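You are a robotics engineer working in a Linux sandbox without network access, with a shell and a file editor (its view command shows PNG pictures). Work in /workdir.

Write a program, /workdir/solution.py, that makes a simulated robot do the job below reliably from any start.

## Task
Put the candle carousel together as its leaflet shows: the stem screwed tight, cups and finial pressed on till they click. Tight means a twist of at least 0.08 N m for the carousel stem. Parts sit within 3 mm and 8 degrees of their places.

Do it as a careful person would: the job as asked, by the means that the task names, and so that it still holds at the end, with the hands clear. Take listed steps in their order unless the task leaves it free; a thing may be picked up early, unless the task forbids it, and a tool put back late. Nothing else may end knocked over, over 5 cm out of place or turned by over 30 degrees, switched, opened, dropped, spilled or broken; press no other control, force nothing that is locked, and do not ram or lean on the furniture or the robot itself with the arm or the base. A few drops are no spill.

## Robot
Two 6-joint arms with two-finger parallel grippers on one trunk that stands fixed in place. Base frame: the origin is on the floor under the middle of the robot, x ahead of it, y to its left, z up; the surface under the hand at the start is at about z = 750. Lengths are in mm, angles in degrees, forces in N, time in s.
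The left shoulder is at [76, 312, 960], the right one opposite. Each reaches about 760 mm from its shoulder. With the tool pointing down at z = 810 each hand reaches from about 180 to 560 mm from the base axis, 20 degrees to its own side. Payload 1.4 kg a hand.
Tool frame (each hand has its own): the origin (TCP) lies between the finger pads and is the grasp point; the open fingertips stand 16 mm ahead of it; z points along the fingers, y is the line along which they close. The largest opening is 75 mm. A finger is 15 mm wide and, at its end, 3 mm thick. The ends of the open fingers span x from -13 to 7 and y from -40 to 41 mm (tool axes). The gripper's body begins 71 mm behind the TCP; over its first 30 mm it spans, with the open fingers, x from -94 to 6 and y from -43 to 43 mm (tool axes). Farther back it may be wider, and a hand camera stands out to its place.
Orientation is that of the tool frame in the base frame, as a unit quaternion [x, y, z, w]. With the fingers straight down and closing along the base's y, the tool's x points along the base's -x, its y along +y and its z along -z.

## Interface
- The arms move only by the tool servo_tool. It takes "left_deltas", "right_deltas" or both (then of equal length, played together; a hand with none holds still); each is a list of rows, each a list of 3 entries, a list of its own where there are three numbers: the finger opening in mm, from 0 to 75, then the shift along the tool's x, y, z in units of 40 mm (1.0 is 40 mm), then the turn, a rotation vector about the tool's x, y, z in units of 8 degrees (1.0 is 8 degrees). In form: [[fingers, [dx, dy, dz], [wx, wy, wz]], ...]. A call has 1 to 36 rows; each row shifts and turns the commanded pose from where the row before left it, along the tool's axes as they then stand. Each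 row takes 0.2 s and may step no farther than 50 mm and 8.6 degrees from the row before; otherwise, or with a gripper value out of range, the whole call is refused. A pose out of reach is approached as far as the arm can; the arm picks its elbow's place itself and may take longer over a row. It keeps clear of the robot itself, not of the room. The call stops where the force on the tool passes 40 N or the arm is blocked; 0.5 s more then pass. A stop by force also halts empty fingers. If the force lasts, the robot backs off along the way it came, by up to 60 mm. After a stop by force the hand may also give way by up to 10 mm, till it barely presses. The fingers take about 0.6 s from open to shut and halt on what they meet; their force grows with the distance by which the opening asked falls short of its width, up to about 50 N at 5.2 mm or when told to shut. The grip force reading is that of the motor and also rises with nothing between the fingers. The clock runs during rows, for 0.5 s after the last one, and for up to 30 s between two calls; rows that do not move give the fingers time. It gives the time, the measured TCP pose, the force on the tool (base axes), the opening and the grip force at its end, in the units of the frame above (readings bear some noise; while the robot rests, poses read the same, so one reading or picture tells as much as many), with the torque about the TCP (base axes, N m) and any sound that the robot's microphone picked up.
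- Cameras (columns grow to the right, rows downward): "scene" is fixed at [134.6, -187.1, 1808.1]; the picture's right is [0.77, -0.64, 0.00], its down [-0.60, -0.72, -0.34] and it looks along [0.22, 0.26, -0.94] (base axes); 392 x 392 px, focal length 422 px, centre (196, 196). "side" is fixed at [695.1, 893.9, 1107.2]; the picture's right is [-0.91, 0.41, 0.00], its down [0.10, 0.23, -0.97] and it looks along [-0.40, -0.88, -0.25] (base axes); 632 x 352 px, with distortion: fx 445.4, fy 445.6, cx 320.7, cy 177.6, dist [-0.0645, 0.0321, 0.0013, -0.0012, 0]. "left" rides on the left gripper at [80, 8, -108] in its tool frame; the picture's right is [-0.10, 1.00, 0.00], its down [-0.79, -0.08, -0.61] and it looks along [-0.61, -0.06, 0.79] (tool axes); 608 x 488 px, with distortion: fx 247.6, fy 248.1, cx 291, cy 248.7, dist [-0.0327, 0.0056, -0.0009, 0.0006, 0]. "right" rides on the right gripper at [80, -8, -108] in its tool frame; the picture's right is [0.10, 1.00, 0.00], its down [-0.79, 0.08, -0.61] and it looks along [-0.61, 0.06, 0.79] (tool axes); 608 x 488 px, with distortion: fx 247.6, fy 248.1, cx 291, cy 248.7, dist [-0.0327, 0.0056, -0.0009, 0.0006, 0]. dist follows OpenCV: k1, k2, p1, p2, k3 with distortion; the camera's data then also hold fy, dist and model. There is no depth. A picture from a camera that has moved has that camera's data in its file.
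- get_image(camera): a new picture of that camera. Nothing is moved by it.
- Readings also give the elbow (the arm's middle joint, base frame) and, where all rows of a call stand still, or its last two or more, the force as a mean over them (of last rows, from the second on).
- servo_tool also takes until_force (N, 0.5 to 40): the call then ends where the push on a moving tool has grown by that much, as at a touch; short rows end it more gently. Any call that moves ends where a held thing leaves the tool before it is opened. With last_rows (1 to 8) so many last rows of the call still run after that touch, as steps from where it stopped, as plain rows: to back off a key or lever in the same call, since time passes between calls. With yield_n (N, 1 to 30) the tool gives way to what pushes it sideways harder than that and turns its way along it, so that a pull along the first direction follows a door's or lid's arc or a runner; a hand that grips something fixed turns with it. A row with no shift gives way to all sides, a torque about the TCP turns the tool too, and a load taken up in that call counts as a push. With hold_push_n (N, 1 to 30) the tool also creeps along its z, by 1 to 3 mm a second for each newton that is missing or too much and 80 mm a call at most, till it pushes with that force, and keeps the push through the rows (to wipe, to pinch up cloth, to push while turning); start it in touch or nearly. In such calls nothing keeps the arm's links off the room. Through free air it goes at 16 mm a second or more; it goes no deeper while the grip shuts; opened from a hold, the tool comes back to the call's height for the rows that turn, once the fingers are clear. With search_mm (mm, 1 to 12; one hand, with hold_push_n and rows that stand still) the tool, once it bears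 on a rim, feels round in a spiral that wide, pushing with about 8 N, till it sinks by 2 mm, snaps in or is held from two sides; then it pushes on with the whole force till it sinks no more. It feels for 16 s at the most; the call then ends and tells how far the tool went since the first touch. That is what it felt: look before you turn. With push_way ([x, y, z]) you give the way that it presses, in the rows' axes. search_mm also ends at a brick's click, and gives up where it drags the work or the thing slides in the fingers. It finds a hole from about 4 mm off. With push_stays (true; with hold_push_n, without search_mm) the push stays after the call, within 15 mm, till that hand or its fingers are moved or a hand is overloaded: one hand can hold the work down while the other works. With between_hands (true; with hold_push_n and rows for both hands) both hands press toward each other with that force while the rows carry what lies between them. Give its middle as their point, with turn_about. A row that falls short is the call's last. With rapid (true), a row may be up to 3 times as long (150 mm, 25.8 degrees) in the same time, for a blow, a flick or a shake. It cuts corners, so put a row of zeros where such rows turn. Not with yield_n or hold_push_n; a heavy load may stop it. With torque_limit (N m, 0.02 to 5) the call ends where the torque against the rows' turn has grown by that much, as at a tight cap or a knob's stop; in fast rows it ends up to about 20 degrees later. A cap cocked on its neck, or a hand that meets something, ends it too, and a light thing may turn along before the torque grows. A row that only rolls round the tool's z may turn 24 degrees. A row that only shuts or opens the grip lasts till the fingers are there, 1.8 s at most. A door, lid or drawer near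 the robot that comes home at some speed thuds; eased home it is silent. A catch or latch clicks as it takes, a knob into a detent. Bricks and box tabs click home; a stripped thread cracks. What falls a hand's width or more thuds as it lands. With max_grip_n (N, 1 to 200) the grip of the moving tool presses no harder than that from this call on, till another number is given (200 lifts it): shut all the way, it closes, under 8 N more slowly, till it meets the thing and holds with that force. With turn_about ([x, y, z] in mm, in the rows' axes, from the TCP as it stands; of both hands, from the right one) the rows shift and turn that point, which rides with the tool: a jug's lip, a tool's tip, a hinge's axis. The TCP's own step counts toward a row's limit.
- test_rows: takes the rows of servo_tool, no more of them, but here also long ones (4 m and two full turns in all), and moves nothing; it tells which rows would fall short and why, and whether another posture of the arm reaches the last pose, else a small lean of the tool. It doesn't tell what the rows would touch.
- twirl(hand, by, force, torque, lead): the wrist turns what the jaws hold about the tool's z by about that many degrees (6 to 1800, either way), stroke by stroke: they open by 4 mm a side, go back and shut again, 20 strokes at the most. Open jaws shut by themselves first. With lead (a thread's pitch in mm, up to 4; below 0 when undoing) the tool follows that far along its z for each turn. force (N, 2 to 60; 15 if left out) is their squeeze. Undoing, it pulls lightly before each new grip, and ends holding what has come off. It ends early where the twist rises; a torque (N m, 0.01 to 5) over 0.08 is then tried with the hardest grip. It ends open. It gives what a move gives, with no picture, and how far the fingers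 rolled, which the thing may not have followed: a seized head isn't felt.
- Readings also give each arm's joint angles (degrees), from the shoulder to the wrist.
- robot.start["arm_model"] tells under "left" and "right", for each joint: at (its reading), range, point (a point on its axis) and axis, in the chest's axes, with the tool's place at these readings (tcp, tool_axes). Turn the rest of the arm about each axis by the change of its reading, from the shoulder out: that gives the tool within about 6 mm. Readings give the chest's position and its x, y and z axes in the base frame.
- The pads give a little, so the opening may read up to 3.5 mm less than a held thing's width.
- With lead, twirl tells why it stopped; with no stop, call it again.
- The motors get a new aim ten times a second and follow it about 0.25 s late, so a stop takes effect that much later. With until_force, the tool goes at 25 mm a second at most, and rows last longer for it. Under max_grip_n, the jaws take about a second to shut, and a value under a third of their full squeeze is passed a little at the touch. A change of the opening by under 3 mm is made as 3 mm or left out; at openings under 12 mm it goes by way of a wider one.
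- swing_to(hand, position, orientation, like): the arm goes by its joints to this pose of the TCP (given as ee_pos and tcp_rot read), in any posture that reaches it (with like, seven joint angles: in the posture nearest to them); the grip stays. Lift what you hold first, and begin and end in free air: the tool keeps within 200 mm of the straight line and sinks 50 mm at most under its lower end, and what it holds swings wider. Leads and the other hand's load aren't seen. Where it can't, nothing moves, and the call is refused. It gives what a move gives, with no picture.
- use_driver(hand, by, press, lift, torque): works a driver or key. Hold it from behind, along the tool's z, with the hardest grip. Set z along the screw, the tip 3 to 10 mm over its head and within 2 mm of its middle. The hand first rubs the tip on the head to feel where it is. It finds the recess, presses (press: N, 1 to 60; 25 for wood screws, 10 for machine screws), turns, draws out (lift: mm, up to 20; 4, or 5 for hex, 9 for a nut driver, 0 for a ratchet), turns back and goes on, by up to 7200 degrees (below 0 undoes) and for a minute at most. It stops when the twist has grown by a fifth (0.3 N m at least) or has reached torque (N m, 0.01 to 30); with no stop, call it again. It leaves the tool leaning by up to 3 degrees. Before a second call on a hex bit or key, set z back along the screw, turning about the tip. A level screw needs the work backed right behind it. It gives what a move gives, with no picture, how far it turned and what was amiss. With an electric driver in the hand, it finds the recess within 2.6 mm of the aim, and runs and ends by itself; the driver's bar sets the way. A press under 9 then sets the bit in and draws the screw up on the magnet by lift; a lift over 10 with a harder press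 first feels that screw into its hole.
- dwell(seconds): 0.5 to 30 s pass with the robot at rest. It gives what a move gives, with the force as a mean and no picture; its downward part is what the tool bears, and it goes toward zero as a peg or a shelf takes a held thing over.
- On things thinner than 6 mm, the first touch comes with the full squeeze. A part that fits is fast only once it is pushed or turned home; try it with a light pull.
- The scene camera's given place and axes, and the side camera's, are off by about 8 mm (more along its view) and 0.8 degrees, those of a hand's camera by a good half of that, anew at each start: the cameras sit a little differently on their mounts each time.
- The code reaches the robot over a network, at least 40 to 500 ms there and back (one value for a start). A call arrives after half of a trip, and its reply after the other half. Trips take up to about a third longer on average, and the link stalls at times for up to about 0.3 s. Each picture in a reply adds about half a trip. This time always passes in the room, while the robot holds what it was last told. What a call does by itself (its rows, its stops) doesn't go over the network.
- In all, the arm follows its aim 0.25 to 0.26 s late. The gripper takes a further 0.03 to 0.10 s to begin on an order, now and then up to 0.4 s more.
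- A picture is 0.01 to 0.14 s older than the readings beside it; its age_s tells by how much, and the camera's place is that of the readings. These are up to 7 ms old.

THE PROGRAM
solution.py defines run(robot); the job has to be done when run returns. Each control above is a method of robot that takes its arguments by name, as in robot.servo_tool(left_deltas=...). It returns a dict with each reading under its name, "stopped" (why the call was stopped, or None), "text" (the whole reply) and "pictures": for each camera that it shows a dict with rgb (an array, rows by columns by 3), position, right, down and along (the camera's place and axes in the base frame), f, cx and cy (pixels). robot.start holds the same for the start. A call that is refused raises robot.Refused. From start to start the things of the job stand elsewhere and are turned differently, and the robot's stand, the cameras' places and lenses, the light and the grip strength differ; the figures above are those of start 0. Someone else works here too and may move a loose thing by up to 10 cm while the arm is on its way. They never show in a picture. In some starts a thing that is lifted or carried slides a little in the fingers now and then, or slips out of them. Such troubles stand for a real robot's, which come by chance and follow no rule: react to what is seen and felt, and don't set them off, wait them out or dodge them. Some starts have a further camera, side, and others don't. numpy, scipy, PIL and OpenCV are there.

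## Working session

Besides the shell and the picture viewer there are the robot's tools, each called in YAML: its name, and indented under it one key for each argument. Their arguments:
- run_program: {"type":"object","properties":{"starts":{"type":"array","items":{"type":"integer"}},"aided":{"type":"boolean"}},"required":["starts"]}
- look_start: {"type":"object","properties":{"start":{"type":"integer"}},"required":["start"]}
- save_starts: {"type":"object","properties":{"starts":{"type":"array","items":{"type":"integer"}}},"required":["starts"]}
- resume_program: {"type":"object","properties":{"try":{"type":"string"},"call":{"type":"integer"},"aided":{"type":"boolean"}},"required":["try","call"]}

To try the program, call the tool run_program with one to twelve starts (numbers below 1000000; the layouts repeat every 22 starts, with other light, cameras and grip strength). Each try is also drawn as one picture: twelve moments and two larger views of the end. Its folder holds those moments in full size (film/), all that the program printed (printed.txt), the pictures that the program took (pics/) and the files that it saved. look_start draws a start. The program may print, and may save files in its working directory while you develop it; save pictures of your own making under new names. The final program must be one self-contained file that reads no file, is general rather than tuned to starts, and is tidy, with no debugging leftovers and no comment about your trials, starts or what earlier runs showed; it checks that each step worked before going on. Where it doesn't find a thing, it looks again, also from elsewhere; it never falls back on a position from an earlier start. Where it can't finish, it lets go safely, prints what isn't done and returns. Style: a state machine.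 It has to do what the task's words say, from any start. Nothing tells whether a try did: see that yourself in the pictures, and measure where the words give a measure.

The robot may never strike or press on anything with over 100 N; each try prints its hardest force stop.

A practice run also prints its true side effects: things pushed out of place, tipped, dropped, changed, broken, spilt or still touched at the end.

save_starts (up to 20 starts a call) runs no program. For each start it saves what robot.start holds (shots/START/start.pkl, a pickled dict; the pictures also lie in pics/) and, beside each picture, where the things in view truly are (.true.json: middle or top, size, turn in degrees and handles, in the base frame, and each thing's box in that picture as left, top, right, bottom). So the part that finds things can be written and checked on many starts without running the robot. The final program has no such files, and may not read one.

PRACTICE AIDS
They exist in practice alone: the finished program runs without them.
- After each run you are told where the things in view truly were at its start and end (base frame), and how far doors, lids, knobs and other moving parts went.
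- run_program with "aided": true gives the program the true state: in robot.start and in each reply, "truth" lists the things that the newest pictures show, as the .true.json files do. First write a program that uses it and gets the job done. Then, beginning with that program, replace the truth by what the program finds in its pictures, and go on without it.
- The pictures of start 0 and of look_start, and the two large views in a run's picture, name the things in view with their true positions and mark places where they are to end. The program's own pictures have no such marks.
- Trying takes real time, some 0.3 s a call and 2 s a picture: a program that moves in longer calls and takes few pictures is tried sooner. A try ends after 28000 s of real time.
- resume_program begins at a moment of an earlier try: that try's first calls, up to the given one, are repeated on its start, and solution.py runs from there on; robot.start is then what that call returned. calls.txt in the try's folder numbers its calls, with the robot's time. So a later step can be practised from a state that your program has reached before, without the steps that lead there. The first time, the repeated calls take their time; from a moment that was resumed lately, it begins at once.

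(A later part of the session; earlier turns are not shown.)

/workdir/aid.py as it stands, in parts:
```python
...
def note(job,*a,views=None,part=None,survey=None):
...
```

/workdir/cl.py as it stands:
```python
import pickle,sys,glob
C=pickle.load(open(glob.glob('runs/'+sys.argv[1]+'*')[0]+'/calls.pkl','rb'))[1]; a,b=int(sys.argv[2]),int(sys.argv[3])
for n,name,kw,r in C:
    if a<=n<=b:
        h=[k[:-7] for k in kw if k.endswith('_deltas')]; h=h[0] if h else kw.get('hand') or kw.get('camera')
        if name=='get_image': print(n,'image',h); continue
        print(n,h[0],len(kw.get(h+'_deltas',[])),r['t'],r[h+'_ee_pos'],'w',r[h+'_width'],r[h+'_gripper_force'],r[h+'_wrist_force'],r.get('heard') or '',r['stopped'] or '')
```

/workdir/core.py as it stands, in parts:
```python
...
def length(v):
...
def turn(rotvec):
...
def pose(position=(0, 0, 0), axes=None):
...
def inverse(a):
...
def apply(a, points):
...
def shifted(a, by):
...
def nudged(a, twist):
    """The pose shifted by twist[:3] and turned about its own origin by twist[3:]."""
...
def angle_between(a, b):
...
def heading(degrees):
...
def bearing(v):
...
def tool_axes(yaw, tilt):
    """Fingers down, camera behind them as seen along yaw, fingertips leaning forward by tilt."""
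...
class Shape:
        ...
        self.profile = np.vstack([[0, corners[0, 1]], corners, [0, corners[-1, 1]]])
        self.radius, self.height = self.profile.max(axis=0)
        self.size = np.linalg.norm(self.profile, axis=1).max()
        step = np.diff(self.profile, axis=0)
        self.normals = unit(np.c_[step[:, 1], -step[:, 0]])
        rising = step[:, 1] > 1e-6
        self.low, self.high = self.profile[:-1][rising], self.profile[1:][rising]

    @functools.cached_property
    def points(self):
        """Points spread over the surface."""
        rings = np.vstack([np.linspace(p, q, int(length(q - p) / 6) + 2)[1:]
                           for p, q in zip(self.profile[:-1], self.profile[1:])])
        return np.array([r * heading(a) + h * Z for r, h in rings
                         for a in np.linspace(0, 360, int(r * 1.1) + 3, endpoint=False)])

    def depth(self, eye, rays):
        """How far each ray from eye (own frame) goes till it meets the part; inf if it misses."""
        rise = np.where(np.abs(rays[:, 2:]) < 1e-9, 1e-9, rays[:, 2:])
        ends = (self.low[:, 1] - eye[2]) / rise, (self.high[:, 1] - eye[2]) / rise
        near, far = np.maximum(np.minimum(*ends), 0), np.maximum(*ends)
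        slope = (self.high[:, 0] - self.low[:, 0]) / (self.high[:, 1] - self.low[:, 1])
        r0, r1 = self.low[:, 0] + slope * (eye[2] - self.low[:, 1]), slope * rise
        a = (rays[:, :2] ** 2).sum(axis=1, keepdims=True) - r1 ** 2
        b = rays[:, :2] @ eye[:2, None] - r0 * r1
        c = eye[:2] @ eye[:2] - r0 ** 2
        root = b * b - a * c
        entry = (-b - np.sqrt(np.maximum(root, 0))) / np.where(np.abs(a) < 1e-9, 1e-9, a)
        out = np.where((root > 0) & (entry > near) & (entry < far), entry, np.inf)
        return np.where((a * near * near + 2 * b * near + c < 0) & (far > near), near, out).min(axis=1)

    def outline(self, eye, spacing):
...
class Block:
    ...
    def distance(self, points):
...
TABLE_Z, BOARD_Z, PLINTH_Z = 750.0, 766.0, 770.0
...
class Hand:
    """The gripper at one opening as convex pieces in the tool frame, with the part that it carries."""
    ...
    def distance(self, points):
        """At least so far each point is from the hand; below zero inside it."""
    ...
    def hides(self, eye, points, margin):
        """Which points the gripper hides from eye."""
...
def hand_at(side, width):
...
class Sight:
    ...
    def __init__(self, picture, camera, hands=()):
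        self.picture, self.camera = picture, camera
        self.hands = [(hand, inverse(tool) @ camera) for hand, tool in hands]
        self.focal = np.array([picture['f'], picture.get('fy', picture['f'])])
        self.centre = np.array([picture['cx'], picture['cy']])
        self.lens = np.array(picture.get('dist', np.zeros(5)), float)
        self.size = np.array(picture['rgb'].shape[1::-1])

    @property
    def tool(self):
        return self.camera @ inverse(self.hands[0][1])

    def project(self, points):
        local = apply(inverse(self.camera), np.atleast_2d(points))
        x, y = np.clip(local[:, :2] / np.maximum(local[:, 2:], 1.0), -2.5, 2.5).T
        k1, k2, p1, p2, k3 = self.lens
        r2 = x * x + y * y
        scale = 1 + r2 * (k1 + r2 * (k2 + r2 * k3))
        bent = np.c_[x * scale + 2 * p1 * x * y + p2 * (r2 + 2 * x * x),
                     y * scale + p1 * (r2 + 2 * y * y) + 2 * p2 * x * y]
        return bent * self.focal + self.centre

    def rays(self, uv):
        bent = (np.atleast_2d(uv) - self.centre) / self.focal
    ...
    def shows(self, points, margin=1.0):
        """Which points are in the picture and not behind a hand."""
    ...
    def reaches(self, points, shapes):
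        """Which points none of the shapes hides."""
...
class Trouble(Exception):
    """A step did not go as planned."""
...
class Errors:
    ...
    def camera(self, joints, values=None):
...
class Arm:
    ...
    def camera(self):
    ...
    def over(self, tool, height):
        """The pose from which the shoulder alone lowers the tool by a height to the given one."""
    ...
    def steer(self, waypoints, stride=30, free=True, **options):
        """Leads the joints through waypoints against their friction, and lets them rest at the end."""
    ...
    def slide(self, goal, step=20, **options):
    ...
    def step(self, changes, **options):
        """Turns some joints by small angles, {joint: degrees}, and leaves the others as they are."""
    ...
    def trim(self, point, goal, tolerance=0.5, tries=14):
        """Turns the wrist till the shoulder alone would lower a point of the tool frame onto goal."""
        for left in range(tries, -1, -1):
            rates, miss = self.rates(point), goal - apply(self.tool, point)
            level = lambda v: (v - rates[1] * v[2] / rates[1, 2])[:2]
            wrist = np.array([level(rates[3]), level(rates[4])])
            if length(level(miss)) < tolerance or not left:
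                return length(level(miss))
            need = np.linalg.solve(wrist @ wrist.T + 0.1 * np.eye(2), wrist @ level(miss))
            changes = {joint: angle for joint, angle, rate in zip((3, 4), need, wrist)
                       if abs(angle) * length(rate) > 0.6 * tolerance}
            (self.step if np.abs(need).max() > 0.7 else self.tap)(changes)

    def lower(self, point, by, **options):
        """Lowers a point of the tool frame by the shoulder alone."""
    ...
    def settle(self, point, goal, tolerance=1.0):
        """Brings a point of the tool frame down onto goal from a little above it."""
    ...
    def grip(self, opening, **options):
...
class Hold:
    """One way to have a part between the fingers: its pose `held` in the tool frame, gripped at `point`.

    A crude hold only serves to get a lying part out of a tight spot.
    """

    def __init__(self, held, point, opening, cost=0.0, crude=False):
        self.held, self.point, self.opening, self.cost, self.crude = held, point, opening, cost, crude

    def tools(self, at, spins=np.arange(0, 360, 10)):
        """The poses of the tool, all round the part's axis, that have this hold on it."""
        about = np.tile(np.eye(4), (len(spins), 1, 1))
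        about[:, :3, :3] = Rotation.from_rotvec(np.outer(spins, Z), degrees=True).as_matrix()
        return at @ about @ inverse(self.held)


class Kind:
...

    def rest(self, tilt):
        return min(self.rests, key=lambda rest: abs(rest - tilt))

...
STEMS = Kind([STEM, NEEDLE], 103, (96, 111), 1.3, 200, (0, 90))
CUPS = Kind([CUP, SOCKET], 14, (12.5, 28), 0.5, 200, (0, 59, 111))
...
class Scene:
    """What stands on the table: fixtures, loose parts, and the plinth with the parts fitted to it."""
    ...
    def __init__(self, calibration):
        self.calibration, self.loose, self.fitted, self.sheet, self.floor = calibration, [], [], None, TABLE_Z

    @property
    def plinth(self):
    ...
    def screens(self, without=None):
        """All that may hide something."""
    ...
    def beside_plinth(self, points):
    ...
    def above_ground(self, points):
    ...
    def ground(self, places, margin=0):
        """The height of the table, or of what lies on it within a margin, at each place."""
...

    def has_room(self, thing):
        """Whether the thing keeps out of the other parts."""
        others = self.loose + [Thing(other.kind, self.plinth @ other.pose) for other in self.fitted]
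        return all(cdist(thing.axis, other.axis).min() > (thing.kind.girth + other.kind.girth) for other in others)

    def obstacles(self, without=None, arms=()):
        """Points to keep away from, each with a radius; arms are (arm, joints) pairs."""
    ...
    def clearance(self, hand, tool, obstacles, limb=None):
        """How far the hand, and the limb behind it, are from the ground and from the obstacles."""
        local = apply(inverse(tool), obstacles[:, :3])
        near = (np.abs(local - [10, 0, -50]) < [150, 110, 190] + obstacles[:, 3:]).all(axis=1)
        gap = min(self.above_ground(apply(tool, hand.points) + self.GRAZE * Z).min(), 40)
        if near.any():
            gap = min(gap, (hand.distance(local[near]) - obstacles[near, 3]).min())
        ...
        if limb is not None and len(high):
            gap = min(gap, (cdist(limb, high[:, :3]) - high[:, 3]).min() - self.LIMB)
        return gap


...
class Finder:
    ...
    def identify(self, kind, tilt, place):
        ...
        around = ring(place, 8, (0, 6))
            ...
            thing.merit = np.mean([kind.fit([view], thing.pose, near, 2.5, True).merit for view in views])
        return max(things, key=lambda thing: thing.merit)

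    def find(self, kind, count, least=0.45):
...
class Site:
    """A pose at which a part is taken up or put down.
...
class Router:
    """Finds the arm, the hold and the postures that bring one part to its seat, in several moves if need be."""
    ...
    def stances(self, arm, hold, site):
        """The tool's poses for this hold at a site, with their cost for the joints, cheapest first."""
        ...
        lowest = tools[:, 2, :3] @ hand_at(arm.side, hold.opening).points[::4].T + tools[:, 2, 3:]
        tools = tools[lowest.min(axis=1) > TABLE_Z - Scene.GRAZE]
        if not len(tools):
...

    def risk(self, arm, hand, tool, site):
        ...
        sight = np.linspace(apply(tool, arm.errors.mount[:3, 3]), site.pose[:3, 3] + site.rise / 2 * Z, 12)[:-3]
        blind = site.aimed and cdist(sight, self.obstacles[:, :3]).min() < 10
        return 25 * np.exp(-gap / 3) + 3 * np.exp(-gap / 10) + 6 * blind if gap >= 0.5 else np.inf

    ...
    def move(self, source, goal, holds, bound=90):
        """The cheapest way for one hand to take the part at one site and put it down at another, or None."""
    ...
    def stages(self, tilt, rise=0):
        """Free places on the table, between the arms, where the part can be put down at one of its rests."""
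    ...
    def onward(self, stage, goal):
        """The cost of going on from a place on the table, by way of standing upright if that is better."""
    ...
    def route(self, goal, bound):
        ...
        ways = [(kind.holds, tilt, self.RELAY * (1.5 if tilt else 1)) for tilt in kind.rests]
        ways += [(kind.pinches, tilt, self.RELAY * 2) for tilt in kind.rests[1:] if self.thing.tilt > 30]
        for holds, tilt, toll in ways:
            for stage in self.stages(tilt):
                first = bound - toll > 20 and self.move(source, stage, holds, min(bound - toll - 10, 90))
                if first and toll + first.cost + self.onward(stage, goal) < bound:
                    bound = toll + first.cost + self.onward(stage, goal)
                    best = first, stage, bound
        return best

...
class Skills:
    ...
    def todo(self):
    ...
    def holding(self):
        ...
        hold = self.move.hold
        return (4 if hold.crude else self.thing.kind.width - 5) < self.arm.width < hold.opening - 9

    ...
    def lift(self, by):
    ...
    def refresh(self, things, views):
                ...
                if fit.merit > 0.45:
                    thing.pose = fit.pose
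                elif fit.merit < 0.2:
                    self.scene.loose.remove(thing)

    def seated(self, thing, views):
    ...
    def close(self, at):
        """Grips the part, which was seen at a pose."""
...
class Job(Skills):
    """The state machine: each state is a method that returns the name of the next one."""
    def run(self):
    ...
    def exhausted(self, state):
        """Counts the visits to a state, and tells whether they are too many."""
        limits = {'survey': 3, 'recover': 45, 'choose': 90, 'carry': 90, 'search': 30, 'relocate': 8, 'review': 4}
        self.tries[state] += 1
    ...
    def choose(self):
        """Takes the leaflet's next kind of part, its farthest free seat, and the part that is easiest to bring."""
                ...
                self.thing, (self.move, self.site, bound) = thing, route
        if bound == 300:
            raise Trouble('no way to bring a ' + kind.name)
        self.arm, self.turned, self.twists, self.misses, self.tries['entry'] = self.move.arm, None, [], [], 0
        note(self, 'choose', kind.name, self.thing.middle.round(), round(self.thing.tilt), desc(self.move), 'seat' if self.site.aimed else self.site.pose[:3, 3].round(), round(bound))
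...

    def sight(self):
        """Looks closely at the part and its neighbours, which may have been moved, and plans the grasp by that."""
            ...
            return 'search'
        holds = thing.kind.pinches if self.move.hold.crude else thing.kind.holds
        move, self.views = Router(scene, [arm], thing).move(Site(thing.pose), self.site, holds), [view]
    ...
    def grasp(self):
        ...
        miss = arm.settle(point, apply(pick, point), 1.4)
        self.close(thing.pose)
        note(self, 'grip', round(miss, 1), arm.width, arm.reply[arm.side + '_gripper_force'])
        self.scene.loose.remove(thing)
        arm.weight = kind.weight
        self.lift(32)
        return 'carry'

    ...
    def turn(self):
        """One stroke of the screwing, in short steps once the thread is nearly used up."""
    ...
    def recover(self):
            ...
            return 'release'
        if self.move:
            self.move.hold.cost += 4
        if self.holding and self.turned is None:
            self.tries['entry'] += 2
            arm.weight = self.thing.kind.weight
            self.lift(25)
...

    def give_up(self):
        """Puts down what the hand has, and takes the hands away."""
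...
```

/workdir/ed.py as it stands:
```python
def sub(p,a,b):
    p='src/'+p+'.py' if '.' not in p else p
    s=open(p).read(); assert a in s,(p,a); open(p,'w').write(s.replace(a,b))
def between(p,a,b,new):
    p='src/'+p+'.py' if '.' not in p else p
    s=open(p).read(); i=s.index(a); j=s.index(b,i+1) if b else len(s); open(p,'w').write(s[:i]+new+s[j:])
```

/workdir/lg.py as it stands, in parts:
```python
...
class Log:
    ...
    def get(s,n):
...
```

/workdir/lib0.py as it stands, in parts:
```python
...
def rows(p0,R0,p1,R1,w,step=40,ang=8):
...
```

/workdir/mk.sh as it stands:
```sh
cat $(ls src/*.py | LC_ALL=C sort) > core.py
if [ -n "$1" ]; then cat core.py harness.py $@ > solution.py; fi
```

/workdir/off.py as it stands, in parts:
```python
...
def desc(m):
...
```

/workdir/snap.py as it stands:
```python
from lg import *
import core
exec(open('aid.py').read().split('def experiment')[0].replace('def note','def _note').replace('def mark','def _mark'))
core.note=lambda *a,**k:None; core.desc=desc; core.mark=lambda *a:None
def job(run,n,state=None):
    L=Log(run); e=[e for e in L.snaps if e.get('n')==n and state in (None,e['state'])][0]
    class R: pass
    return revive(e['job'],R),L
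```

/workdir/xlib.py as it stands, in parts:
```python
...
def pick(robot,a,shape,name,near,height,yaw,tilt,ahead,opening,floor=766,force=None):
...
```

```bash
cd /workdir && cat > t65.py <<'E'
from lg import *
import sys
L=Log(sys.argv[1]); ims=[]
for n in map(int,sys.argv[2:]):
    V,K,part,S=L.get(n); v=V[0]; P=apply(part,K.points)
    print(n,v.camera[:3,3].round(),v.project(apply(part,K.middle)),v.shows(P).mean(),[h.hides(m[:3,3],apply(m@inverse(v.camera),P),1).mean() for h,m in v.hands],[round(v.reaches(P,[s]).mean(),2) for s in S.fixtures])
    im=v.rgb.astype(np.uint8)[...,::-1].copy()
    for q in v.project(P): cv2.circle(im,(int(q[0]),int(q[1])),1,(0,255,0),-1)
    ims.append(cv2.resize(im,(608,488)))
cv2.imwrite('v1.png',np.hstack(ims))
E
python t65.py 034_start57 691 1039
```

```text
691 [405. 362. 824.] [[283.33 165.86]] 1.0 [np.float64(0.0), np.float64(0.0)] [np.float64(1.0), np.float64(1.0), np.float64(0.65), np.float64(1.0)]
1039 [ 523. -315.  917.] [[258.51 218.7 ]] 0.6388888888888888 [np.float64(0.3611111111111111), np.float64(0.0)] [np.float64(1.0), np.float64(1.0), np.float64(1.0), np.float64(1.0)]
```

View /workdir/v1.png

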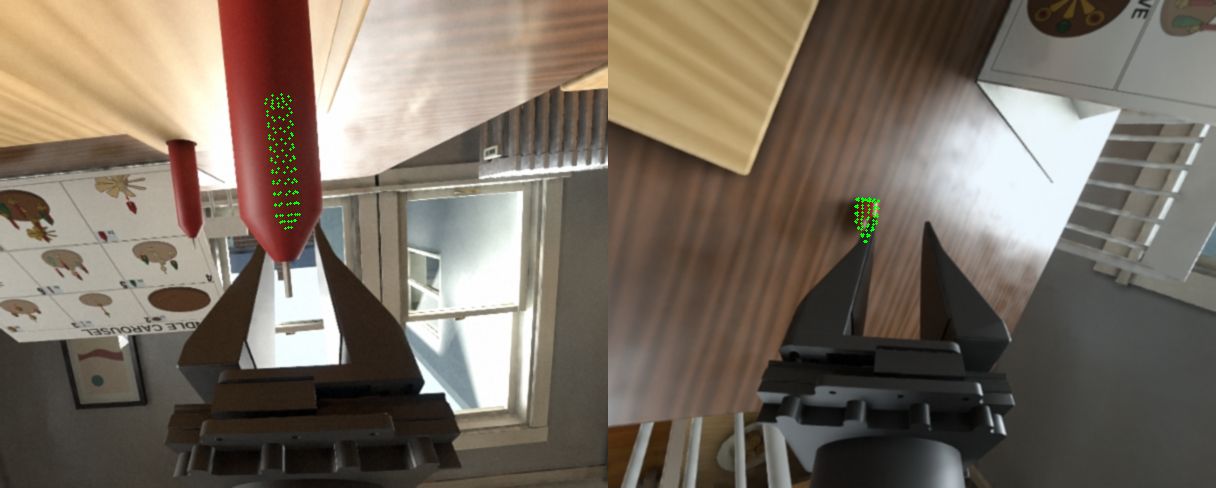

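```bash
cd /workdir && python cl.py 034_start57 1038 1054 | cut -c1-120; echo; python cl.py 033_start46 701 724 | cut -c1-120; echo; python cl.py 033_start48 716 723 | cut -c1-120
```

```text
1038 r 36 2587.9 [615.2, -304.5, 811.9] w 28.8 0.1 [2.5, -0.3, 0.9]  
1039 image right
1040 r 9 2591.0 [609.5, -301.8, 777.3] w 28.8 0.1 [3.4, -1.0, 0.4]  
1041 r 7 2593.2 [609.7, -301.9, 776.1] w 28.8 0.2 [-1.6, 0.3, 1.0]  
1042 r 6 2595.2 [611.2, -302.6, 776.0] w 28.6 0.1 [0.8, 0.9, 1.2]  
1043 r 2 2596.4 [611.3, -303.1, 776.1] w 28.6 0.1 [3.2, -0.1, 1.3]  
1044 r 2 2597.7 [612.1, -303.7, 776.4] w 28.8 0.0 [0.2, -0.4, -0.3]  
1045 r 2 2598.9 [611.5, -304.7, 776.3] w 28.8 0.1 [-3.6, 1.4, 0.5]  
1046 r 2 2600.1 [610.8, -304.5, 775.9] w 28.6 0.1 [4.2, -2.5, 1.8]  
1047 r 2 2601.3 [610.6, -304.5, 775.9] w 28.6 0.1 [1.9, 0.3, 0.8]  
1048 r 2 2602.5 [610.6, -304.1, 776.2] w 28.6 0.1 [-0.2, 0.5, 1.2]  
1049 r 3 2603.9 [610.4, -303.0, 775.9] w 28.6 0.1 [0.8, 0.2, 0.7]  
1050 r 3 2605.3 [610.3, -305.3, 775.9] w 28.6 0.1 [0.1, 0.4, 1.3]  
1051 r 3 2606.7 [610.4, -306.3, 776.2] w 28.6 0.1 [3.6, -1.2, 0.8]  
1052 r 3 2608.1 [610.2, -306.7, 776.2] w 28.6 0.0 [3.9, -0.4, -0.5]  
1053 r 3 2609.5 [611.2, -307.0, 781.0] w 0.0 38.5 [0.7, 0.7, 0.2]  
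1054 l 3 2610.9 [278.4, 399.3, 990.3] w 28.3 0.1 [-0.6, -0.3, -0.2]  

701 image right
702 r 8 1579.6 [377.8, -258.8, 784.3] w 27.2 0.1 [0.2, -0.9, 2.5]  
703 r 2 1580.6 [377.6, -258.8, 784.4] w 27.5 0.0 [-0.7, 0.7, 1.7]  
704 r 2 1581.7 [377.7, -258.6, 784.4] w 27.5 0.1 [-0.7, 0.2, 0.2]  
705 r 2 1582.8 [377.6, -258.7, 784.5] w 27.5 0.0 [0.3, 0.0, 0.8]  
706 r 2 1583.8 [377.7, -258.4, 784.4] w 27.5 0.1 [-1.1, -0.1, 1.0]  
707 r 2 1584.9 [377.8, -258.7, 784.5] w 27.5 0.2 [0.0, 0.7, 0.2]  
708 r 2 1586.1 [377.8, -258.9, 784.5] w 27.5 0.1 [-0.9, -0.4, 1.3]  
709 r 2 1587.1 [377.8, -258.6, 784.5] w 27.5 0.2 [-1.2, 1.5, -0.2]  
710 r 2 1588.2 [377.9, -258.3, 784.3] w 27.5 0.2 [-0.1, 0.2, 0.6]  
711 r 2 1589.3 [377.9, -258.3, 784.3] w 27.5 0.0 [-1.3, 1.0, 1.2]  
712 r 2 1590.4 [377.9, -258.5, 784.3] w 27.5 0.0 [0.0, 0.1, 0.3]  
713 r 2 1591.5 [377.9, -258.8, 784.2] w 27.5 0.0 [-2.0, -0.3, 0.9]  
714 r 2 1592.6 [378.1, -258.9, 784.2] w 27.5 0.0 [-1.6, 1.0, 0.7]  
715 r 8 1594.8 [377.9, -256.9, 783.8] w 27.5 0.1 [-1.3, 0.6, 3.0]  
716 r 8 1597.1 [377.5, -254.8, 784.1] w 27.5 0.0 [-1.0, 0.7, 2.4]  
717 r 8 1599.4 [377.7, -253.2, 784.1] w 27.5 0.0 [-1.9, 0.2, 4.1]  
718 r 8 1601.7 [376.8, -251.3, 784.0] w 27.2 0.0 [-2.4, 0.4, 8.8]  
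719 r 8 1604.0 [377.9, -251.2, 786.0] w 27.2 0.1 [-3.1, -1.3, 9.5]  
720 r 9 1606.4 [378.6, -251.9, 787.8] w 27.2 0.2 [-3.6, -0.5, 11.6]  
721 r 9 1608.9 [380.5, -253.3, 791.6] w 27.0 0.0 [-5.1, -2.6, 15.4]  
722 r 10 1611.6 [382.3, -255.4, 797.1] w 27.0 0.0 [-4.4, -3.2, 18.0]  
723 r 3 1612.9 [389.4, -258.9, 796.3] w 0.0 43.8 [1.5, -0.5, 0.5]  
724 l 3 1614.2 [312.9, 397.4, 993.1] w 74.8 0.2 [0.4, 0.1, 0.5]  

716 image right
717 r 8 1550.3 [640.7, -242.0, 786.5] w 28.0 0.0 [1.1, 0.0, 0.6]  
718 r 8 1552.5 [638.5, -242.0, 779.1] w 28.0 0.0 [0.0, -0.8, -0.3]  
719 r 2 1553.4 [638.4, -242.1, 779.0] w 28.0 0.0 [1.6, -0.2, 0.0]  
720 r 2 1554.4 [638.3, -242.2, 778.9] w 28.0 0.0 [2.0, -0.3, 0.3]  
721 r 2 1555.4 [637.9, -242.4, 776.0] w 28.0 0.0 [-0.8, 0.3, -0.4]  
722 r 3 1556.5 [638.9, -239.5, 781.3] w 0.0 39.8 [-0.3, 0.3, 0.5]  
723 l 3 1557.7 [296.9, 397.6, 992.9] w 27.5 0.1 [-0.5, -1.0, -0.8]  
```

```bash
cd /workdir && python t65.py 034_start78 461 464
```

```text
461 [456. -29. 946.] [[128.76 178.6 ]] 1.0 [np.float64(0.0), np.float64(0.0)] [np.float64(1.0), np.float64(1.0), np.float64(1.0), np.float64(1.0)]
464 [467.  94. 921.] [[272.7  202.18]] 0.925531914893617 [np.float64(0.07446808510638298), np.float64(0.0)] [np.float64(1.0), np.float64(1.0), np.float64(1.0), np.float64(1.0)]
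```

View /workdir/v1.png

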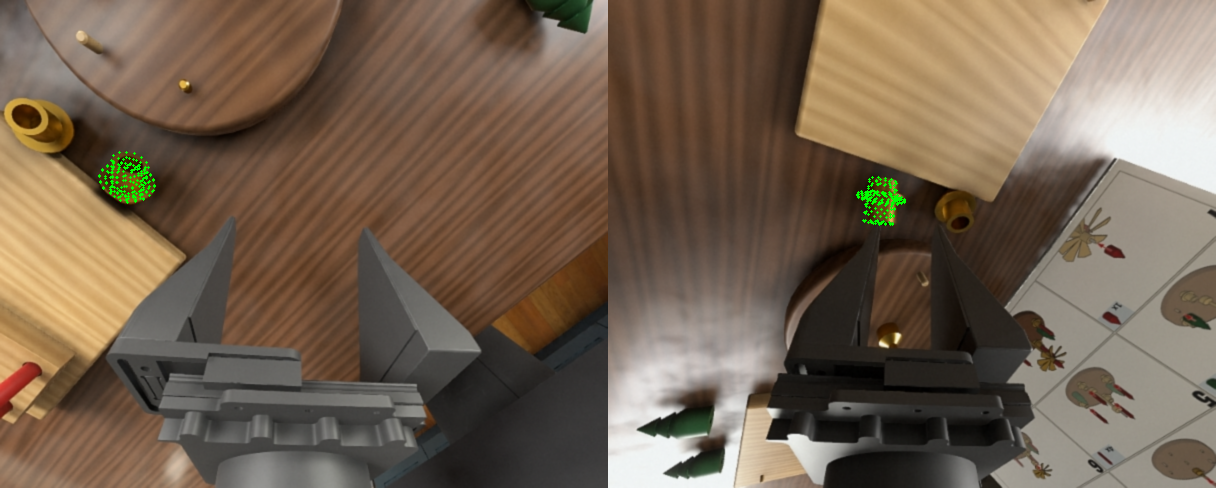

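```bash
cd /workdir && cat > t61.py <<'E'
from snap import *
import sys
J,L=job(sys.argv[1],int(sys.argv[2]),'choose'); S=J.scene; K=J.todo[0].kind
th=[t for t in S.loose if t.kind is K][0]
print(th.middle,th.tilt,bearing(th.pose[:3,2]),apply(th.pose,K.points)[:,2].min(),S.plinth[:3,3],[m[:3,3] for m in J.calibration.marks.values()])
R=Router(S,J.arms,th); site=Site(th.pose); rows=[]
print([s.pose[:3,3].round() for s in R.stages(0)])
for arm in J.arms:
  for hold in K.holds+K.pinches:
    hand=hand_at(arm.side,hold.opening)
    for cost,tool in R.stances(arm,hold,site):
        P=apply(tool,hand.points)+1.5*Z
        g=[b.distance(apply(inverse(at),P)).min() for b,at in S.fixtures]+[np.maximum(S.beside_plinth(P),P[:,2]-PLINTH_Z).min(),P[:,2].min()-750]
        o=(hand.distance(apply(inverse(tool),R.obstacles[:,:3]))-0.5).min()
        rows.append((round(min(g+[o]),1),arm.side,hold.crude,hold.opening,hold.point[2],round(cost),round(hold.cost),np.round(g,1),round(o,1),tool[:3,2].round(2),tool[:3,0].round(2)))
rows.sort(key=lambda r:-r[0]); print(len(rows))
for r in [r for r in rows if not r[2]][:5]+[r for r in rows if r[2]][:6]: print(*r)
E
OMP_NUM_THREADS=1 python t61.py 034_start78 495;  OMP_NUM_THREADS=1 python t61.py 034_start57 1073
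```

```text
[588.68  50.02 769.32] 136.8489587477579 -2.6281090970203103 752.2664664409565 [569.49 -82.   770.12] [array([569.49, -82.  , 770.12]), array([544.15, 173.47, 765.51]), array([ 521.66, -318.82,  765.95])]
[array([320.,  60., 750.]), array([320., -60., 750.]), array([320., 150., 750.]), array([ 320., -150.,  750.])]
26
-6.0 left True 43 10.0 17 4 [ -6.  245.3  10.6  68.8  28.3   2.3] 6.9 [-0.11 -0.85 -0.52] [ 0.56  0.38 -0.74]
-7.0 left True 43 13.0 17 12 [ -7.  247.9  10.8  69.3  30.8   3.9] 6.9 [-0.11 -0.85 -0.52] [ 0.56  0.38 -0.74]
-7.7 left True 43 13.0 17 12 [ -7.7 242.    5.   98.1  22.7   1.3] -4.6 [ 0.22 -0.76 -0.62] [-0.89 -0.42  0.2 ]
-7.8 left True 43 10.0 17 4 [ -7.8 239.8   5.7  96.5  20.6  -0.6] -4.6 [ 0.22 -0.76 -0.62] [-0.89 -0.42  0.2 ]
-7.9 left True 44 13.0 17 10 [ -7.9 241.1  10.6  87.1  22.7   3.8] 6.2 [ 0.13 -0.67 -0.73] [-0.78 -0.52  0.34]
-8.0 left True 44 10.0 18 2 [ -8.  239.1   8.4  85.6  20.8   1.6] 7.3 [ 0.13 -0.67 -0.73] [-0.78 -0.52  0.34]
[ 682.87 -296.98  754.84] 91.31967598668507 -68.08926716940262 746.9901535466305 [488.93  28.4  770.61] [array([488.93,  28.4 , 770.61]), array([486.26, 275.66, 764.49]), array([ 461.23, -212.36,  765.68])]
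[array([320.,  60., 750.]), array([320., -60., 750.]), array([320., 150., 750.]), array([ 320., -150.,  750.])]
65
-1.0 right True 39 13.0 1 16 [374.8  19.3 499.8  19.3 155.8  -1. ] 127.1 [ 0.58 -0.24 -0.78] [-0.71  0.31 -0.63]
-1.1 right True 42 13.0 1 14 [395.2  18.5 520.2  19.5 193.1  -1.1] 128.2 [ 0.63 -0.07 -0.77] [-0.76  0.12 -0.63]
-1.2 right True 43 13.0 1 12 [397.7  17.6 522.7  24.7 216.5  -1.2] 180.8 [ 0.63  0.09 -0.77] [-0.77 -0.08 -0.64]
-1.2 right True 43 13.0 4 12 [389.7  39.7 514.7  32.2 233.9  -1.2] 245.3 [ 0.52  0.37 -0.77] [-0.61 -0.47 -0.64]
-1.3 right True 42 13.0 1 10 [395.3  17.5 520.3  29.6 236.4  -1.3] 231.5 [ 0.59  0.26 -0.77] [-0.72 -0.27 -0.64]
-1.3 right True 42 13.0 1 10 [395.3  17.5 520.3  29.6 236.4  -1.3] 231.5 [ 0.59  0.26 -0.77] [-0.72 -0.27 -0.64]
```

```bash
cd /workdir && python cl.py 032_start66 39 44 | cut -c1-150; python cl.py 032_start55 689 694 | cut -c1-150; python - <<'E'
from ed import *
between('f_scene','''    @functools.cached_property
    def pinches(self):''','''    def rest(self, tilt):''','''    @functools.cache
    def pinches(self, tipped):
        """The crude holds, from any side, on a part that is tipped by so many degrees."""
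        pinches = []
        for skew, tilt, ahead in itertools.product(range(0, 360, 15), range(-20, 51, 10), (10, 13)):
            axes, point = tool_axes(skew, tilt).T @ turn(Y * tipped), np.array([-1.0, 0, ahead])
            held = pose(point - axes @ self.points.mean(axis=0), axes)
            x, y, _ = apply(held, self.points).T
            between = y[(x > -16) & (x < 8)]
            if np.ptp(between) < 66:
                held = shifted(held, -Y * (between.min() + between.max()) / 2)
                cost = 2.5 * (ahead - 9) + 6 * np.sin(np.radians(2 * skew)) ** 2
                pinches.append(Hold(held, point, min(round(np.ptp(between)) + 12, 75), cost, True))
        return pinches

''')
sub('f_scene','''    A crude hold only serves to get a lying part out of a tight spot.''','''    A crude hold only serves to bring the part to a free place on the table.''')
sub('f_scene','''    @property
    def shapes(self):
        return [(shape, self.pose) for shape, _ in self.kind.members]
''','''    @property
    def shapes(self):
        return [(shape, self.pose) for shape, _ in self.kind.members]

    @property
    def pinches(self):
        return self.kind.pinches(round(self.tilt, -1)) if self.tilt > 30 else []
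''')
sub('f_scene','''self.sheet, self.floor = calibration, [], [], None, TABLE_Z
''','''self.sheet = calibration, [], [], None
        self.floor, self.slack = TABLE_Z, 0.0
''')
sub('f_scene','''    def has_room(self, thing):''','''    def grounded(self, kind, at):
        """The pose, raised if it has the part a little sunk into what it rests on."""
        sunk = self.ground(apply(at, kind.middle)) - apply(at, kind.points)[:, 2].min()
        return shifted(at, sunk * Z) if 0 < sunk < 7 else at

    def has_room(self, thing):''')
sub('f_scene','''- high[:, 3]).min() - self.LIMB)
        return gap
''','''- high[:, 3]).min() - self.LIMB)
        return gap + self.slack
''')
sub('fz_find','''        return max(things, key=lambda thing: thing.merit)
''','''            thing.pose = self.scene.grounded(kind, thing.pose)
        return max(things, key=lambda thing: thing.merit)
''')
sub('g_plan','''> TABLE_Z - Scene.GRAZE]''','''> TABLE_Z - Scene.GRAZE - self.scene.slack]''')
sub('g_plan','''        blind = site.aimed and cdist(sight, self.obstacles[:, :3]).min() < 10
''','''        blind = cdist(sight, self.obstacles[:, :3]).min() < 10
''')
sub('g_plan','''        ways += [(kind.pinches, tilt, self.RELAY * 2) for tilt in kind.rests[1:] if self.thing.tilt > 30]
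''','''        ways += [(self.thing.pinches, tilt, self.RELAY * 2) for tilt in kind.rests[1:]]
''')
sub('g_plan','''                if first and toll + first.cost + self.onward(stage, goal) < bound:
                    bound = toll + first.cost + self.onward(stage, goal)
                    best = first, stage, bound
''','''                cost = toll + first.cost + min(self.onward(stage, goal), 120) if first else np.inf
                if cost < bound:
                    best, bound = (first, stage, cost), cost
''')
sub('h_job','''                    thing.pose = fit.pose
                elif fit.merit < 0.2:''','''                    thing.pose = self.scene.grounded(thing.kind, fit.pose)
                elif fit.merit < 0.2:''')
sub('h_job','''        thing.pose = fit.pose
        if fit.merit < 0.3:''','''        thing.pose = scene.grounded(thing.kind, fit.pose)
        if fit.merit < 0.3:''')
sub('h_job','''holds = thing.kind.pinches if self.move.hold.crude''','''holds = thing.pinches if self.move.hold.crude''')
sub('h_job','''        if bound == 300:
            raise Trouble('no way to bring a ' + kind.name)
''','''        if bound == 300:
            return 'reconsider'
''')
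sub('h_job','''    def sight(self):''','''    def reconsider(self):
        """With no way to any part of the needed kind, looks for them anew and lets the hand come nearer to things."""
        for thing in [thing for thing in self.scene.loose if thing.kind is self.step.kind]:
            self.scene.loose.remove(thing)
            self.hint = thing.middle
        self.scene.slack = min(self.scene.slack + 2, 6)
        return 'search'

    def sight(self):''')
sub('h_job',''''relocate': 8, 'review': 4}''',''''relocate': 8, 'review': 4,
                  'reconsider': 8}''')
between('h_job','''        if fit.merit < 0.2:
            self.scene.loose.remove(thing)
            self.lift(30)''','''        self.close(thing.pose)''','''        if len(fit.hits) < 15:
            fit.pose = thing.pose
        elif fit.merit < 0.2:
            self.scene.loose.remove(thing)
            self.lift(30)
            return 'search'
        fit = kind.fit(self.views + [view], fit.pose, self.scene.screens(thing))
        tools = self.move.hold.tools(fit.pose, np.arange(0, 360, 1))
        pick, thing.pose = tools[np.argmax((tools[:, :3, :3] * self.move.pick[:3, :3]).sum(axis=(1, 2)))], fit.pose
        arm.slide(arm.over(pick, 16), step=8)
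        miss = arm.settle(point, apply(pick, point), 1.4)
        under = self.scene.above_ground(apply(self.move.pick, arm.hand.points)).min()
        if thing.tilt > 30 and under < 4:
            arm.lower(point, max(under, 0) + 3, free=False)
''')
sub('h_job','''        arm.weight = kind.weight
        self.lift(32)
''','''        arm.weight, self.scene.slack = kind.weight, 0.0
        self.lift(32)
''')
sub('h_job','''(4 if hold.crude else''','''(2.5 if hold.crude else''')
sub('h_job','''        if self.move:
            self.move.hold.cost += 4
''','''        if self.move:
            self.move.hold.cost += 4
        if arm.laden is not None and self.turned is None and self.thing.kind is STEMS and 2.5 < arm.width < 6:
            return 'catch'
''')
sub('h_job','''    def give_up(self):''','''    def catch(self):
        """The stem has slid through the fingers, which now have its needle: it is to be put down with care."""
        hold, self.tries['entry'] = self.move.hold, 8
        self.held = self.held @ pose((apply(inverse(self.held), hold.point)[2] - 128) * Z)
        self.move = self.move._replace(hold=Hold(self.held, hold.point, hold.opening, 0, True))
        self.arm.laden, self.arm.weight = Hand(self.arm.side, self.arm.width, apply(self.held, STEMS.points)), STEMS.weight
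        self.lift(30)
        return 'carry'

    def give_up(self):''')
between('d_arm','''        for left in range(tries, -1, -1):''','''            need = np.linalg''','''        errors = []
        while True:
            rates, miss = self.rates(point), goal - apply(self.tool, point)
            level = lambda v: (v - rates[1] * v[2] / rates[1, 2])[:2]
            wrist = np.array([level(rates[3]), level(rates[4])])
            errors.append(length(level(miss)))
            barred = len(errors) > 4 and errors[-1] > max(errors[-5] - 0.3, 2)
            if errors[-1] < tolerance or len(errors) > tries or barred:
                return errors[-1]
''')
E
sh mk.sh; sed -i 's/K.holds+K.pinches/K.holds+th.pinches/' t61.py; cat > t66.py <<'E'
from snap import *
import sys
J,L=job(sys.argv[1],int(sys.argv[2]),'choose'); S=J.scene; S.slack=0
for t in S.loose: t.pose=S.grounded(t.kind,t.pose)
for k in range(4):
    t0=time.process_time(); st=J.choose(); print(st,desc(J.move),J.move.hold.crude,J.site.aimed,J.site.pose[:3,3],angle_between(J.site.pose[:3,2],Z),time.process_time()-t0)
    if st=='reconsider': S.slack+=2
    elif J.site.aimed: break
    else: J.thing.pose=J.site.pose
E
export OMP_NUM_THREADS=1; python t66.py 034_start78 495;  python t66.py 034_start57 1073
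```

```text
39 r 3 150.8 [426.1, -275.5, 858.1] w 23.1 50.3 [0.6, 0.1, 0.2]  
40 r 10 152.5 [434.0, -276.3, 891.5] w 3.3 49.4 [0.4, -0.1, 0.0]  stopped in row 5 (right hand): the held thing left the tool; the commanded pose is n
41 l 3 154.0 [288.4, 392.9, 989.8] w 75.0 0.1 [-0.2, 0.2, -0.1]  
42 r 3 155.4 [433.7, -276.2, 891.5] w 3.3 50.6 [-0.9, 0.5, 0.3]  
43 r 3 157.2 [433.7, -276.2, 891.6] w 35.4 0.1 [0.1, 0.8, 0.1]  
44 r 11 160.3 [437.3, -274.8, 936.0] w 35.4 0.1 [0.7, 0.9, 1.1]  
689 l 3 1572.8 [462.7, -90.8, 795.4] w 14.3 29.5 [-0.4, 0.3, 1.0]  
690 l 10 1575.5 [462.5, -90.3, 824.0] w 14.3 29.0 [0.6, -0.9, -0.8]  
691 l 21 1579.1 [489.9, -34.9, 985.8] w 0.0 41.9 [0.3, 0.1, 0.0] thud stopped in row 10 (left hand): the held thing left the tool; the commanded pose 
692 l 3 1580.4 [490.0, -34.8, 985.9] w 0.0 41.2 [-0.1, -0.6, 0.5]  
693 r 3 1581.7 [302.5, -403.7, 987.0] w 75.0 0.1 [0.1, -0.2, 0.0]  
694 l 3 1583.2 [490.0, -34.9, 986.0] w 26.0 0.1 [0.4, 1.0, -0.4]  
sight r c22 l150 a10 43/26>135/38 True False [329.24 -69.24 769.37] 111.0 9.571510804999999
sight l c11 l90 a10 -59/20>-99/31 True False [320.    72.   758.14] 59.00000000000001 23.182978774
sight r c16 l9 a7 90/49>94/10 False True [ 516.75 -124.92  770.08] 0.10984557919403999 0.2513640259999974
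sight r c40 l100 a13 -2/21>-45/9 False False [310.81 -50.81 757.8 ] 90.0 14.587092368
sight r c46 l-59 a13 135/30>26/59 False True [489.87  28.64 902.61] 0.4204508163658384 0.9661590189999991
```

```bash
cd /workdir && cat > x12.py <<'E'
STOP=lambda job,state:job.robot.n>1700 or job.tries['survey']>1 or job.tries['recover']>20
class Dropper(Job):
    dropped=None; pending=False
    def carry(self):
        if self.dropped is None: self.dropped=set()
        rng=np.random.default_rng(int(abs(self.robot.start['left_ee_pos'][0])*10)+self.robot.n)
        count=sum(t.kind is self.step.kind for t in self.scene.fitted)
        key=self.step.kind.name+str(count//2)
        if self.step.kind is CUPS and count==1 and 'moved' not in self.dropped and self.site.aimed:
            self.dropped.add('moved'); M=self.calibration.marks; M['plinth']=nudged(M['plinth'],np.r_[35*heading(rng.uniform(0,360)),0,0,12]); note(self,'DROP plinth shifted')
        if key not in self.dropped and not self.move.hold.crude:
            self.dropped.add(key); self.pending=rng.uniform(0.05,0.45) if self.step.kind is not STEMS else 1e-3
        return Job.carry(self)
    def travel(self,arm,goal):
        if self.pending and arm is self.arm:
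            f,self.pending=self.pending,False
            way=np.array([arm.links]+self.planner.way(arm,goal)); s=np.r_[0,np.cumsum(np.abs(np.diff(way,axis=0)).max(axis=1)+1e-6)]
            stop=np.array([np.interp(f*s[-1],s,way[:,j]) for j in range(6)])
            arm.steer(list(way[1:][s[1:]<f*s[-1]])+[stop])
            arm.grip(self.move.hold.opening); arm.grip(0)
            note(self,'DROP',self.step.kind.name,apply(arm.tool,self.held[:3,3]).round(),arm.width)
            raise Trouble('test drop')
        return Job.travel(self,arm,goal)
def experiment(robot):
    try: Dropper(robot).run()
    except SystemExit: pass
    print('end cpu',time.process_time())
E
cat > dr.sh <<'E'
for d in runs/$1_*; do echo "== $d $(tail -1 $d/out.txt)"; sed -n '/surveyed/,$p' $d/out.txt | grep '^[a-z_]*: \|^Not\|Traceback\|Error\|DROP\| found \| choose [a-z]\|> \(catch\|reconsider\|relocate\|survey\|give_up\)' | grep -v 'test drop' | sed 's/  */ /g' | cut -c1-100; done
E
sh mk.sh aid.py x12.py
```

```text
(no output)
```

run_program:
  starts: [60,61,62,63]
  aided: true

```text
start 60: the program ran to its end; ended at 1562 s after 687 calls; force stops 0; side effects: none; picture: runs/035_start60/film.png
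truly, at the start (base frame, mm): carousel plinth middle [518.0, 49.0, 766.0], turned -80.0 degrees; carousel candle middle [422.0, 325.0, 798.0], turned 90.0 degrees; carousel candle middle [512.0, 325.0, 798.0], turned 90.0 degrees; carousel candle middle [422.0, 375.0, 798.0], turned 90.0 degrees; carousel candle middle [512.0, 375.0, 798.0], turned 90.0 degrees; wooden fir tree middle [507.0, -275.0, 795.0], turned -90.0 degrees; wooden fir tree middle [427.0, -225.0, 795.0], turned -90.0 degrees; vane wheel middle [467.0, -145.0, 776.0], turned -90.0 degrees; candle cup middle [427.0, 210.0, 780.0], turned 90.0 degrees; candle cup middle [473.0, 206.0, 780.0], turned -171.0 degrees; candle cup middle [427.0, 270.0, 780.0], turned 90.0 degrees; candle cup middle [507.0, 270.0, 780.0], turned 90.0 degrees; carousel stem middle [427.0, -275.0, 836.0], turned -90.0 degrees; finial middle [379.0, -238.0, 758.0], turned -171.0 degrees; candle board middle [467.0, 295.0, 767.0], turned 0.0 degrees; blue gym shorts middle [370.0, 748.0, 785.0], its own corners (two of the hem, then the upper outer ends) [[401.0, 791.0, 755.0], [303.0, 771.0, 755.0], [304.0, 809.0, 774.0], [380.0, 858.0, 756.0]], the middle of its top edge [284.0, 746.0, 807.0], 21% lying open
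truly, at the end (base frame, mm): carousel plinth middle [517.0, 49.0, 766.0], turned -81.0 degrees; carousel candle middle [422.0, 325.0, 798.0], turned 90.0 degrees; carousel candle middle [512.0, 325.0, 798.0], turned 90.0 degrees; carousel candle middle [422.0, 375.0, 798.0], turned 90.0 degrees; carousel candle middle [512.0, 375.0, 798.0], turned 90.0 degrees; wooden fir tree middle [529.0, -21.0, 799.0], turned -111.0 degrees; wooden fir tree middle [495.0, -139.0, 785.0], turned -17.0 degrees; vane wheel middle [467.0, -145.0, 776.0], turned -90.0 degrees; candle cup middle [572.0, 9.0, 784.0], turned 87.0 degrees; candle cup middle [462.0, 89.0, 784.0], turned 172.0 degrees; candle cup middle [557.0, 104.0, 784.0], turned -179.0 degrees; candle cup middle [478.0, -6.0, 784.0], turned 44.0 degrees; carousel stem middle [517.0, 49.0, 841.0], turned 50.0 degrees; finial middle [379.0, -238.0, 758.0], turned -171.0 degrees; candle board middle [467.0, 295.0, 767.0], turned 0.0 degrees; trimmings board middle [467.0, -195.0, 762.0], turned 180.0 degrees

start 61: the program ran to its end; ended at 3903 s after 1474 calls; force stops 0; side effects: none; picture: runs/035_start61/film.png
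truly, at the start (base frame, mm): carousel plinth middle [554.0, -48.0, 766.0], turned -85.0 degrees; carousel candle middle [472.0, 225.0, 798.0], turned 90.0 degrees; carousel candle middle [562.0, 225.0, 798.0], turned 90.0 degrees; carousel candle middle [472.0, 275.0, 798.0], turned 90.0 degrees; carousel candle middle [562.0, 275.0, 798.0], turned 90.0 degrees; wooden fir tree middle [568.0, -370.0, 795.0], turned -60.0 degrees; wooden fir tree middle [477.0, -325.0, 795.0], turned -90.0 degrees; vane wheel middle [517.0, -245.0, 776.0], turned -90.0 degrees; candle cup middle [491.0, 172.0, 780.0], turned 77.0 degrees; candle cup middle [557.0, 110.0, 780.0], turned 90.0 degrees; candle cup middle [416.0, 155.0, 764.0], turned -155.0 degrees; candle cup middle [556.0, 180.0, 780.0], turned 136.0 degrees; carousel stem middle [477.0, -375.0, 836.0], turned -90.0 degrees; finial middle [516.0, -339.0, 774.0], turned -94.0 degrees; trimmings board middle [517.0, -295.0, 762.0], turned -180.0 degrees; blue gym shorts middle [420.0, 648.0, 785.0], its own corners (two of the hem, then the upper outer ends) [[451.0, 691.0, 755.0], [353.0, 671.0, 755.0], [354.0, 709.0, 774.0], [430.0, 758.0, 756.0]], the middle of its top edge [334.0, 646.0, 807.0], 21% lying open
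truly, at the end (base frame, mm): carousel plinth middle [472.0, -67.0, 766.0], turned -91.0 degrees; carousel candle middle [522.0, -21.0, 815.0], turned 51.0 degrees; carousel candle middle [425.0, -18.0, 815.0], turned -49.0 degrees; carousel candle middle [520.0, -116.0, 815.0], turned 80.0 degrees; carousel candle middle [423.0, -115.0, 815.0], turned 46.0 degrees; wooden fir tree middle [474.0, 3.0, 799.0], turned -60.0 degrees; wooden fir tree middle [471.0, -137.0, 799.0], turned 40.0 degrees; vane wheel middle [473.0, -68.0, 891.0], turned -51.0 degrees; candle cup middle [522.0, -20.0, 784.0], turned 35.0 degrees; candle cup middle [519.0, -116.0, 784.0], turned 103.0 degrees; candle cup middle [426.0, -18.0, 784.0], turned 45.0 degrees; candle cup middle [423.0, -114.0, 784.0], turned -118.0 degrees; carousel stem middle [472.0, -67.0, 841.0], turned -10.0 degrees; finial middle [642.0, -305.0, 758.0], turned 22.0 degrees; trimmings board middle [517.0, -295.0, 762.0], turned -180.0 degrees; candle carousel leaflet middle [805.0, -102.0, 883.0], turned -90.0 degrees

start 62: the program ran to its end; ended at 2470 s after 1125 calls; force stops 0; side effects: none; picture: runs/035_start62/film.png
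truly, at the start (base frame, mm): carousel plinth middle [471.0, 95.0, 766.0], turned 179.0 degrees; carousel candle middle [471.0, 380.0, 798.0], turned 91.0 degrees; carousel candle middle [561.0, 382.0, 798.0], turned 91.0 degrees; carousel candle middle [470.0, 430.0, 798.0], turned 91.0 degrees; carousel candle middle [560.0, 432.0, 798.0], turned 91.0 degrees; wooden fir tree middle [642.0, -49.0, 763.0], turned 91.0 degrees; wooden fir tree middle [513.0, -159.0, 795.0], turned 111.0 degrees; vane wheel middle [493.0, -71.0, 776.0], turned -3.0 degrees; candle cup middle [500.0, 267.0, 780.0], turned 175.0 degrees; candle cup middle [555.0, 243.0, 780.0], turned 67.0 degrees; candle cup middle [428.0, 265.0, 766.0], turned -110.0 degrees; candle cup middle [558.0, 327.0, 780.0], turned 91.0 degrees; carousel stem middle [477.0, -225.0, 836.0], turned -90.0 degrees; finial middle [605.0, -258.0, 758.0], turned -162.0 degrees; candle board middle [517.0, 351.0, 767.0], turned 1.0 degrees; blue gym shorts middle [420.0, 798.0, 785.0], its own corners (two of the hem, then the upper outer ends) [[451.0, 841.0, 755.0], [353.0, 821.0, 755.0], [354.0, 859.0, 774.0], [430.0, 908.0, 756.0]], the middle of its top edge [334.0, 796.0, 807.0], 21% lying open
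truly, at the end (base frame, mm): carousel plinth middle [469.0, 98.0, 766.0], turned 174.0 degrees; carousel candle middle [523.0, 141.0, 815.0], turned 15.0 degrees; carousel candle middle [427.0, 150.0, 815.0], turned 56.0 degrees; carousel candle middle [513.0, 45.0, 815.0], turned 53.0 degrees; carousel candle middle [417.0, 56.0, 815.0], turned -57.0 degrees; wooden fir tree middle [400.0, 106.0, 799.0], turned -163.0 degrees; wooden fir tree middle [540.0, 91.0, 799.0], turned -141.0 degrees; vane wheel middle [470.0, 99.0, 891.0], turned -8.0 degrees; candle cup middle [522.0, 141.0, 784.0], turned 8.0 degrees; candle cup middle [512.0, 46.0, 784.0], turned -159.0 degrees; candle cup middle [417.0, 55.0, 784.0], turned 147.0 degrees; candle cup middle [427.0, 151.0, 784.0], turned 141.0 degrees; carousel stem middle [469.0, 98.0, 841.0], turned 25.0 degrees; finial middle [469.0, 98.0, 917.0], turned -32.0 degrees; candle board middle [517.0, 350.0, 767.0], turned 1.0 degrees; trimmings board middle [517.0, -145.0, 762.0], turned 180.0 degrees

start 63: the program ran to its end; ended at 2390 s after 1118 calls; force stops 0; side effects: none; picture: runs/035_start63/film.png
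truly, at the start (base frame, mm): carousel plinth middle [490.0, 116.0, 766.0], turned -167.0 degrees; carousel candle middle [467.0, 393.0, 798.0], turned 94.0 degrees; carousel candle middle [557.0, 399.0, 798.0], turned 94.0 degrees; carousel candle middle [464.0, 443.0, 798.0], turned 94.0 degrees; carousel candle middle [554.0, 449.0, 798.0], turned 94.0 degrees; wooden fir tree middle [530.0, -216.0, 795.0], turned -143.0 degrees; wooden fir tree middle [477.0, -175.0, 795.0], turned -90.0 degrees; vane wheel middle [517.0, -95.0, 776.0], turned -90.0 degrees; candle cup middle [474.0, 260.0, 780.0], turned 13.0 degrees; candle cup middle [505.0, 329.0, 780.0], turned 103.0 degrees; candle cup middle [453.0, 341.0, 780.0], turned 96.0 degrees; candle cup middle [555.0, 344.0, 780.0], turned 94.0 degrees; carousel stem middle [477.0, -225.0, 836.0], turned -90.0 degrees; finial middle [583.0, -191.0, 774.0], turned 39.0 degrees; candle board middle [514.0, 366.0, 767.0], turned 4.0 degrees; blue gym shorts middle [420.0, 798.0, 785.0], its own corners (two of the hem, then the upper outer ends) [[451.0, 841.0, 755.0], [353.0, 821.0, 755.0], [354.0, 859.0, 774.0], [430.0, 908.0, 756.0]], the middle of its top edge [334.0, 796.0, 807.0], 21% lying open
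truly, at the end (base frame, mm): carousel plinth middle [482.0, 121.0, 766.0], turned -173.0 degrees; carousel candle middle [536.0, 80.0, 815.0], turned 79.0 degrees; carousel candle middle [428.0, 162.0, 815.0], turned 157.0 degrees; carousel candle middle [440.0, 68.0, 815.0], turned -37.0 degrees; carousel candle middle [524.0, 175.0, 815.0], turned 50.0 degrees; wooden fir tree middle [551.0, 131.0, 799.0], turned -78.0 degrees; wooden fir tree middle [413.0, 112.0, 799.0], turned -139.0 degrees; vane wheel middle [483.0, 121.0, 891.0], turned -61.0 degrees; candle cup middle [428.0, 163.0, 784.0], turned 122.0 degrees; candle cup middle [536.0, 80.0, 784.0], turned 90.0 degrees; candle cup middle [524.0, 175.0, 784.0], turned -98.0 degrees; candle cup middle [441.0, 67.0, 784.0], turned 73.0 degrees; carousel stem middle [482.0, 121.0, 841.0], turned 25.0 degrees; finial middle [482.0, 121.0, 917.0], turned 32.0 degrees; candle board middle [514.0, 366.0, 767.0], turned 4.0 degrees; trimmings board middle [517.0, -145.0, 762.0], turned 180.0 degrees
```

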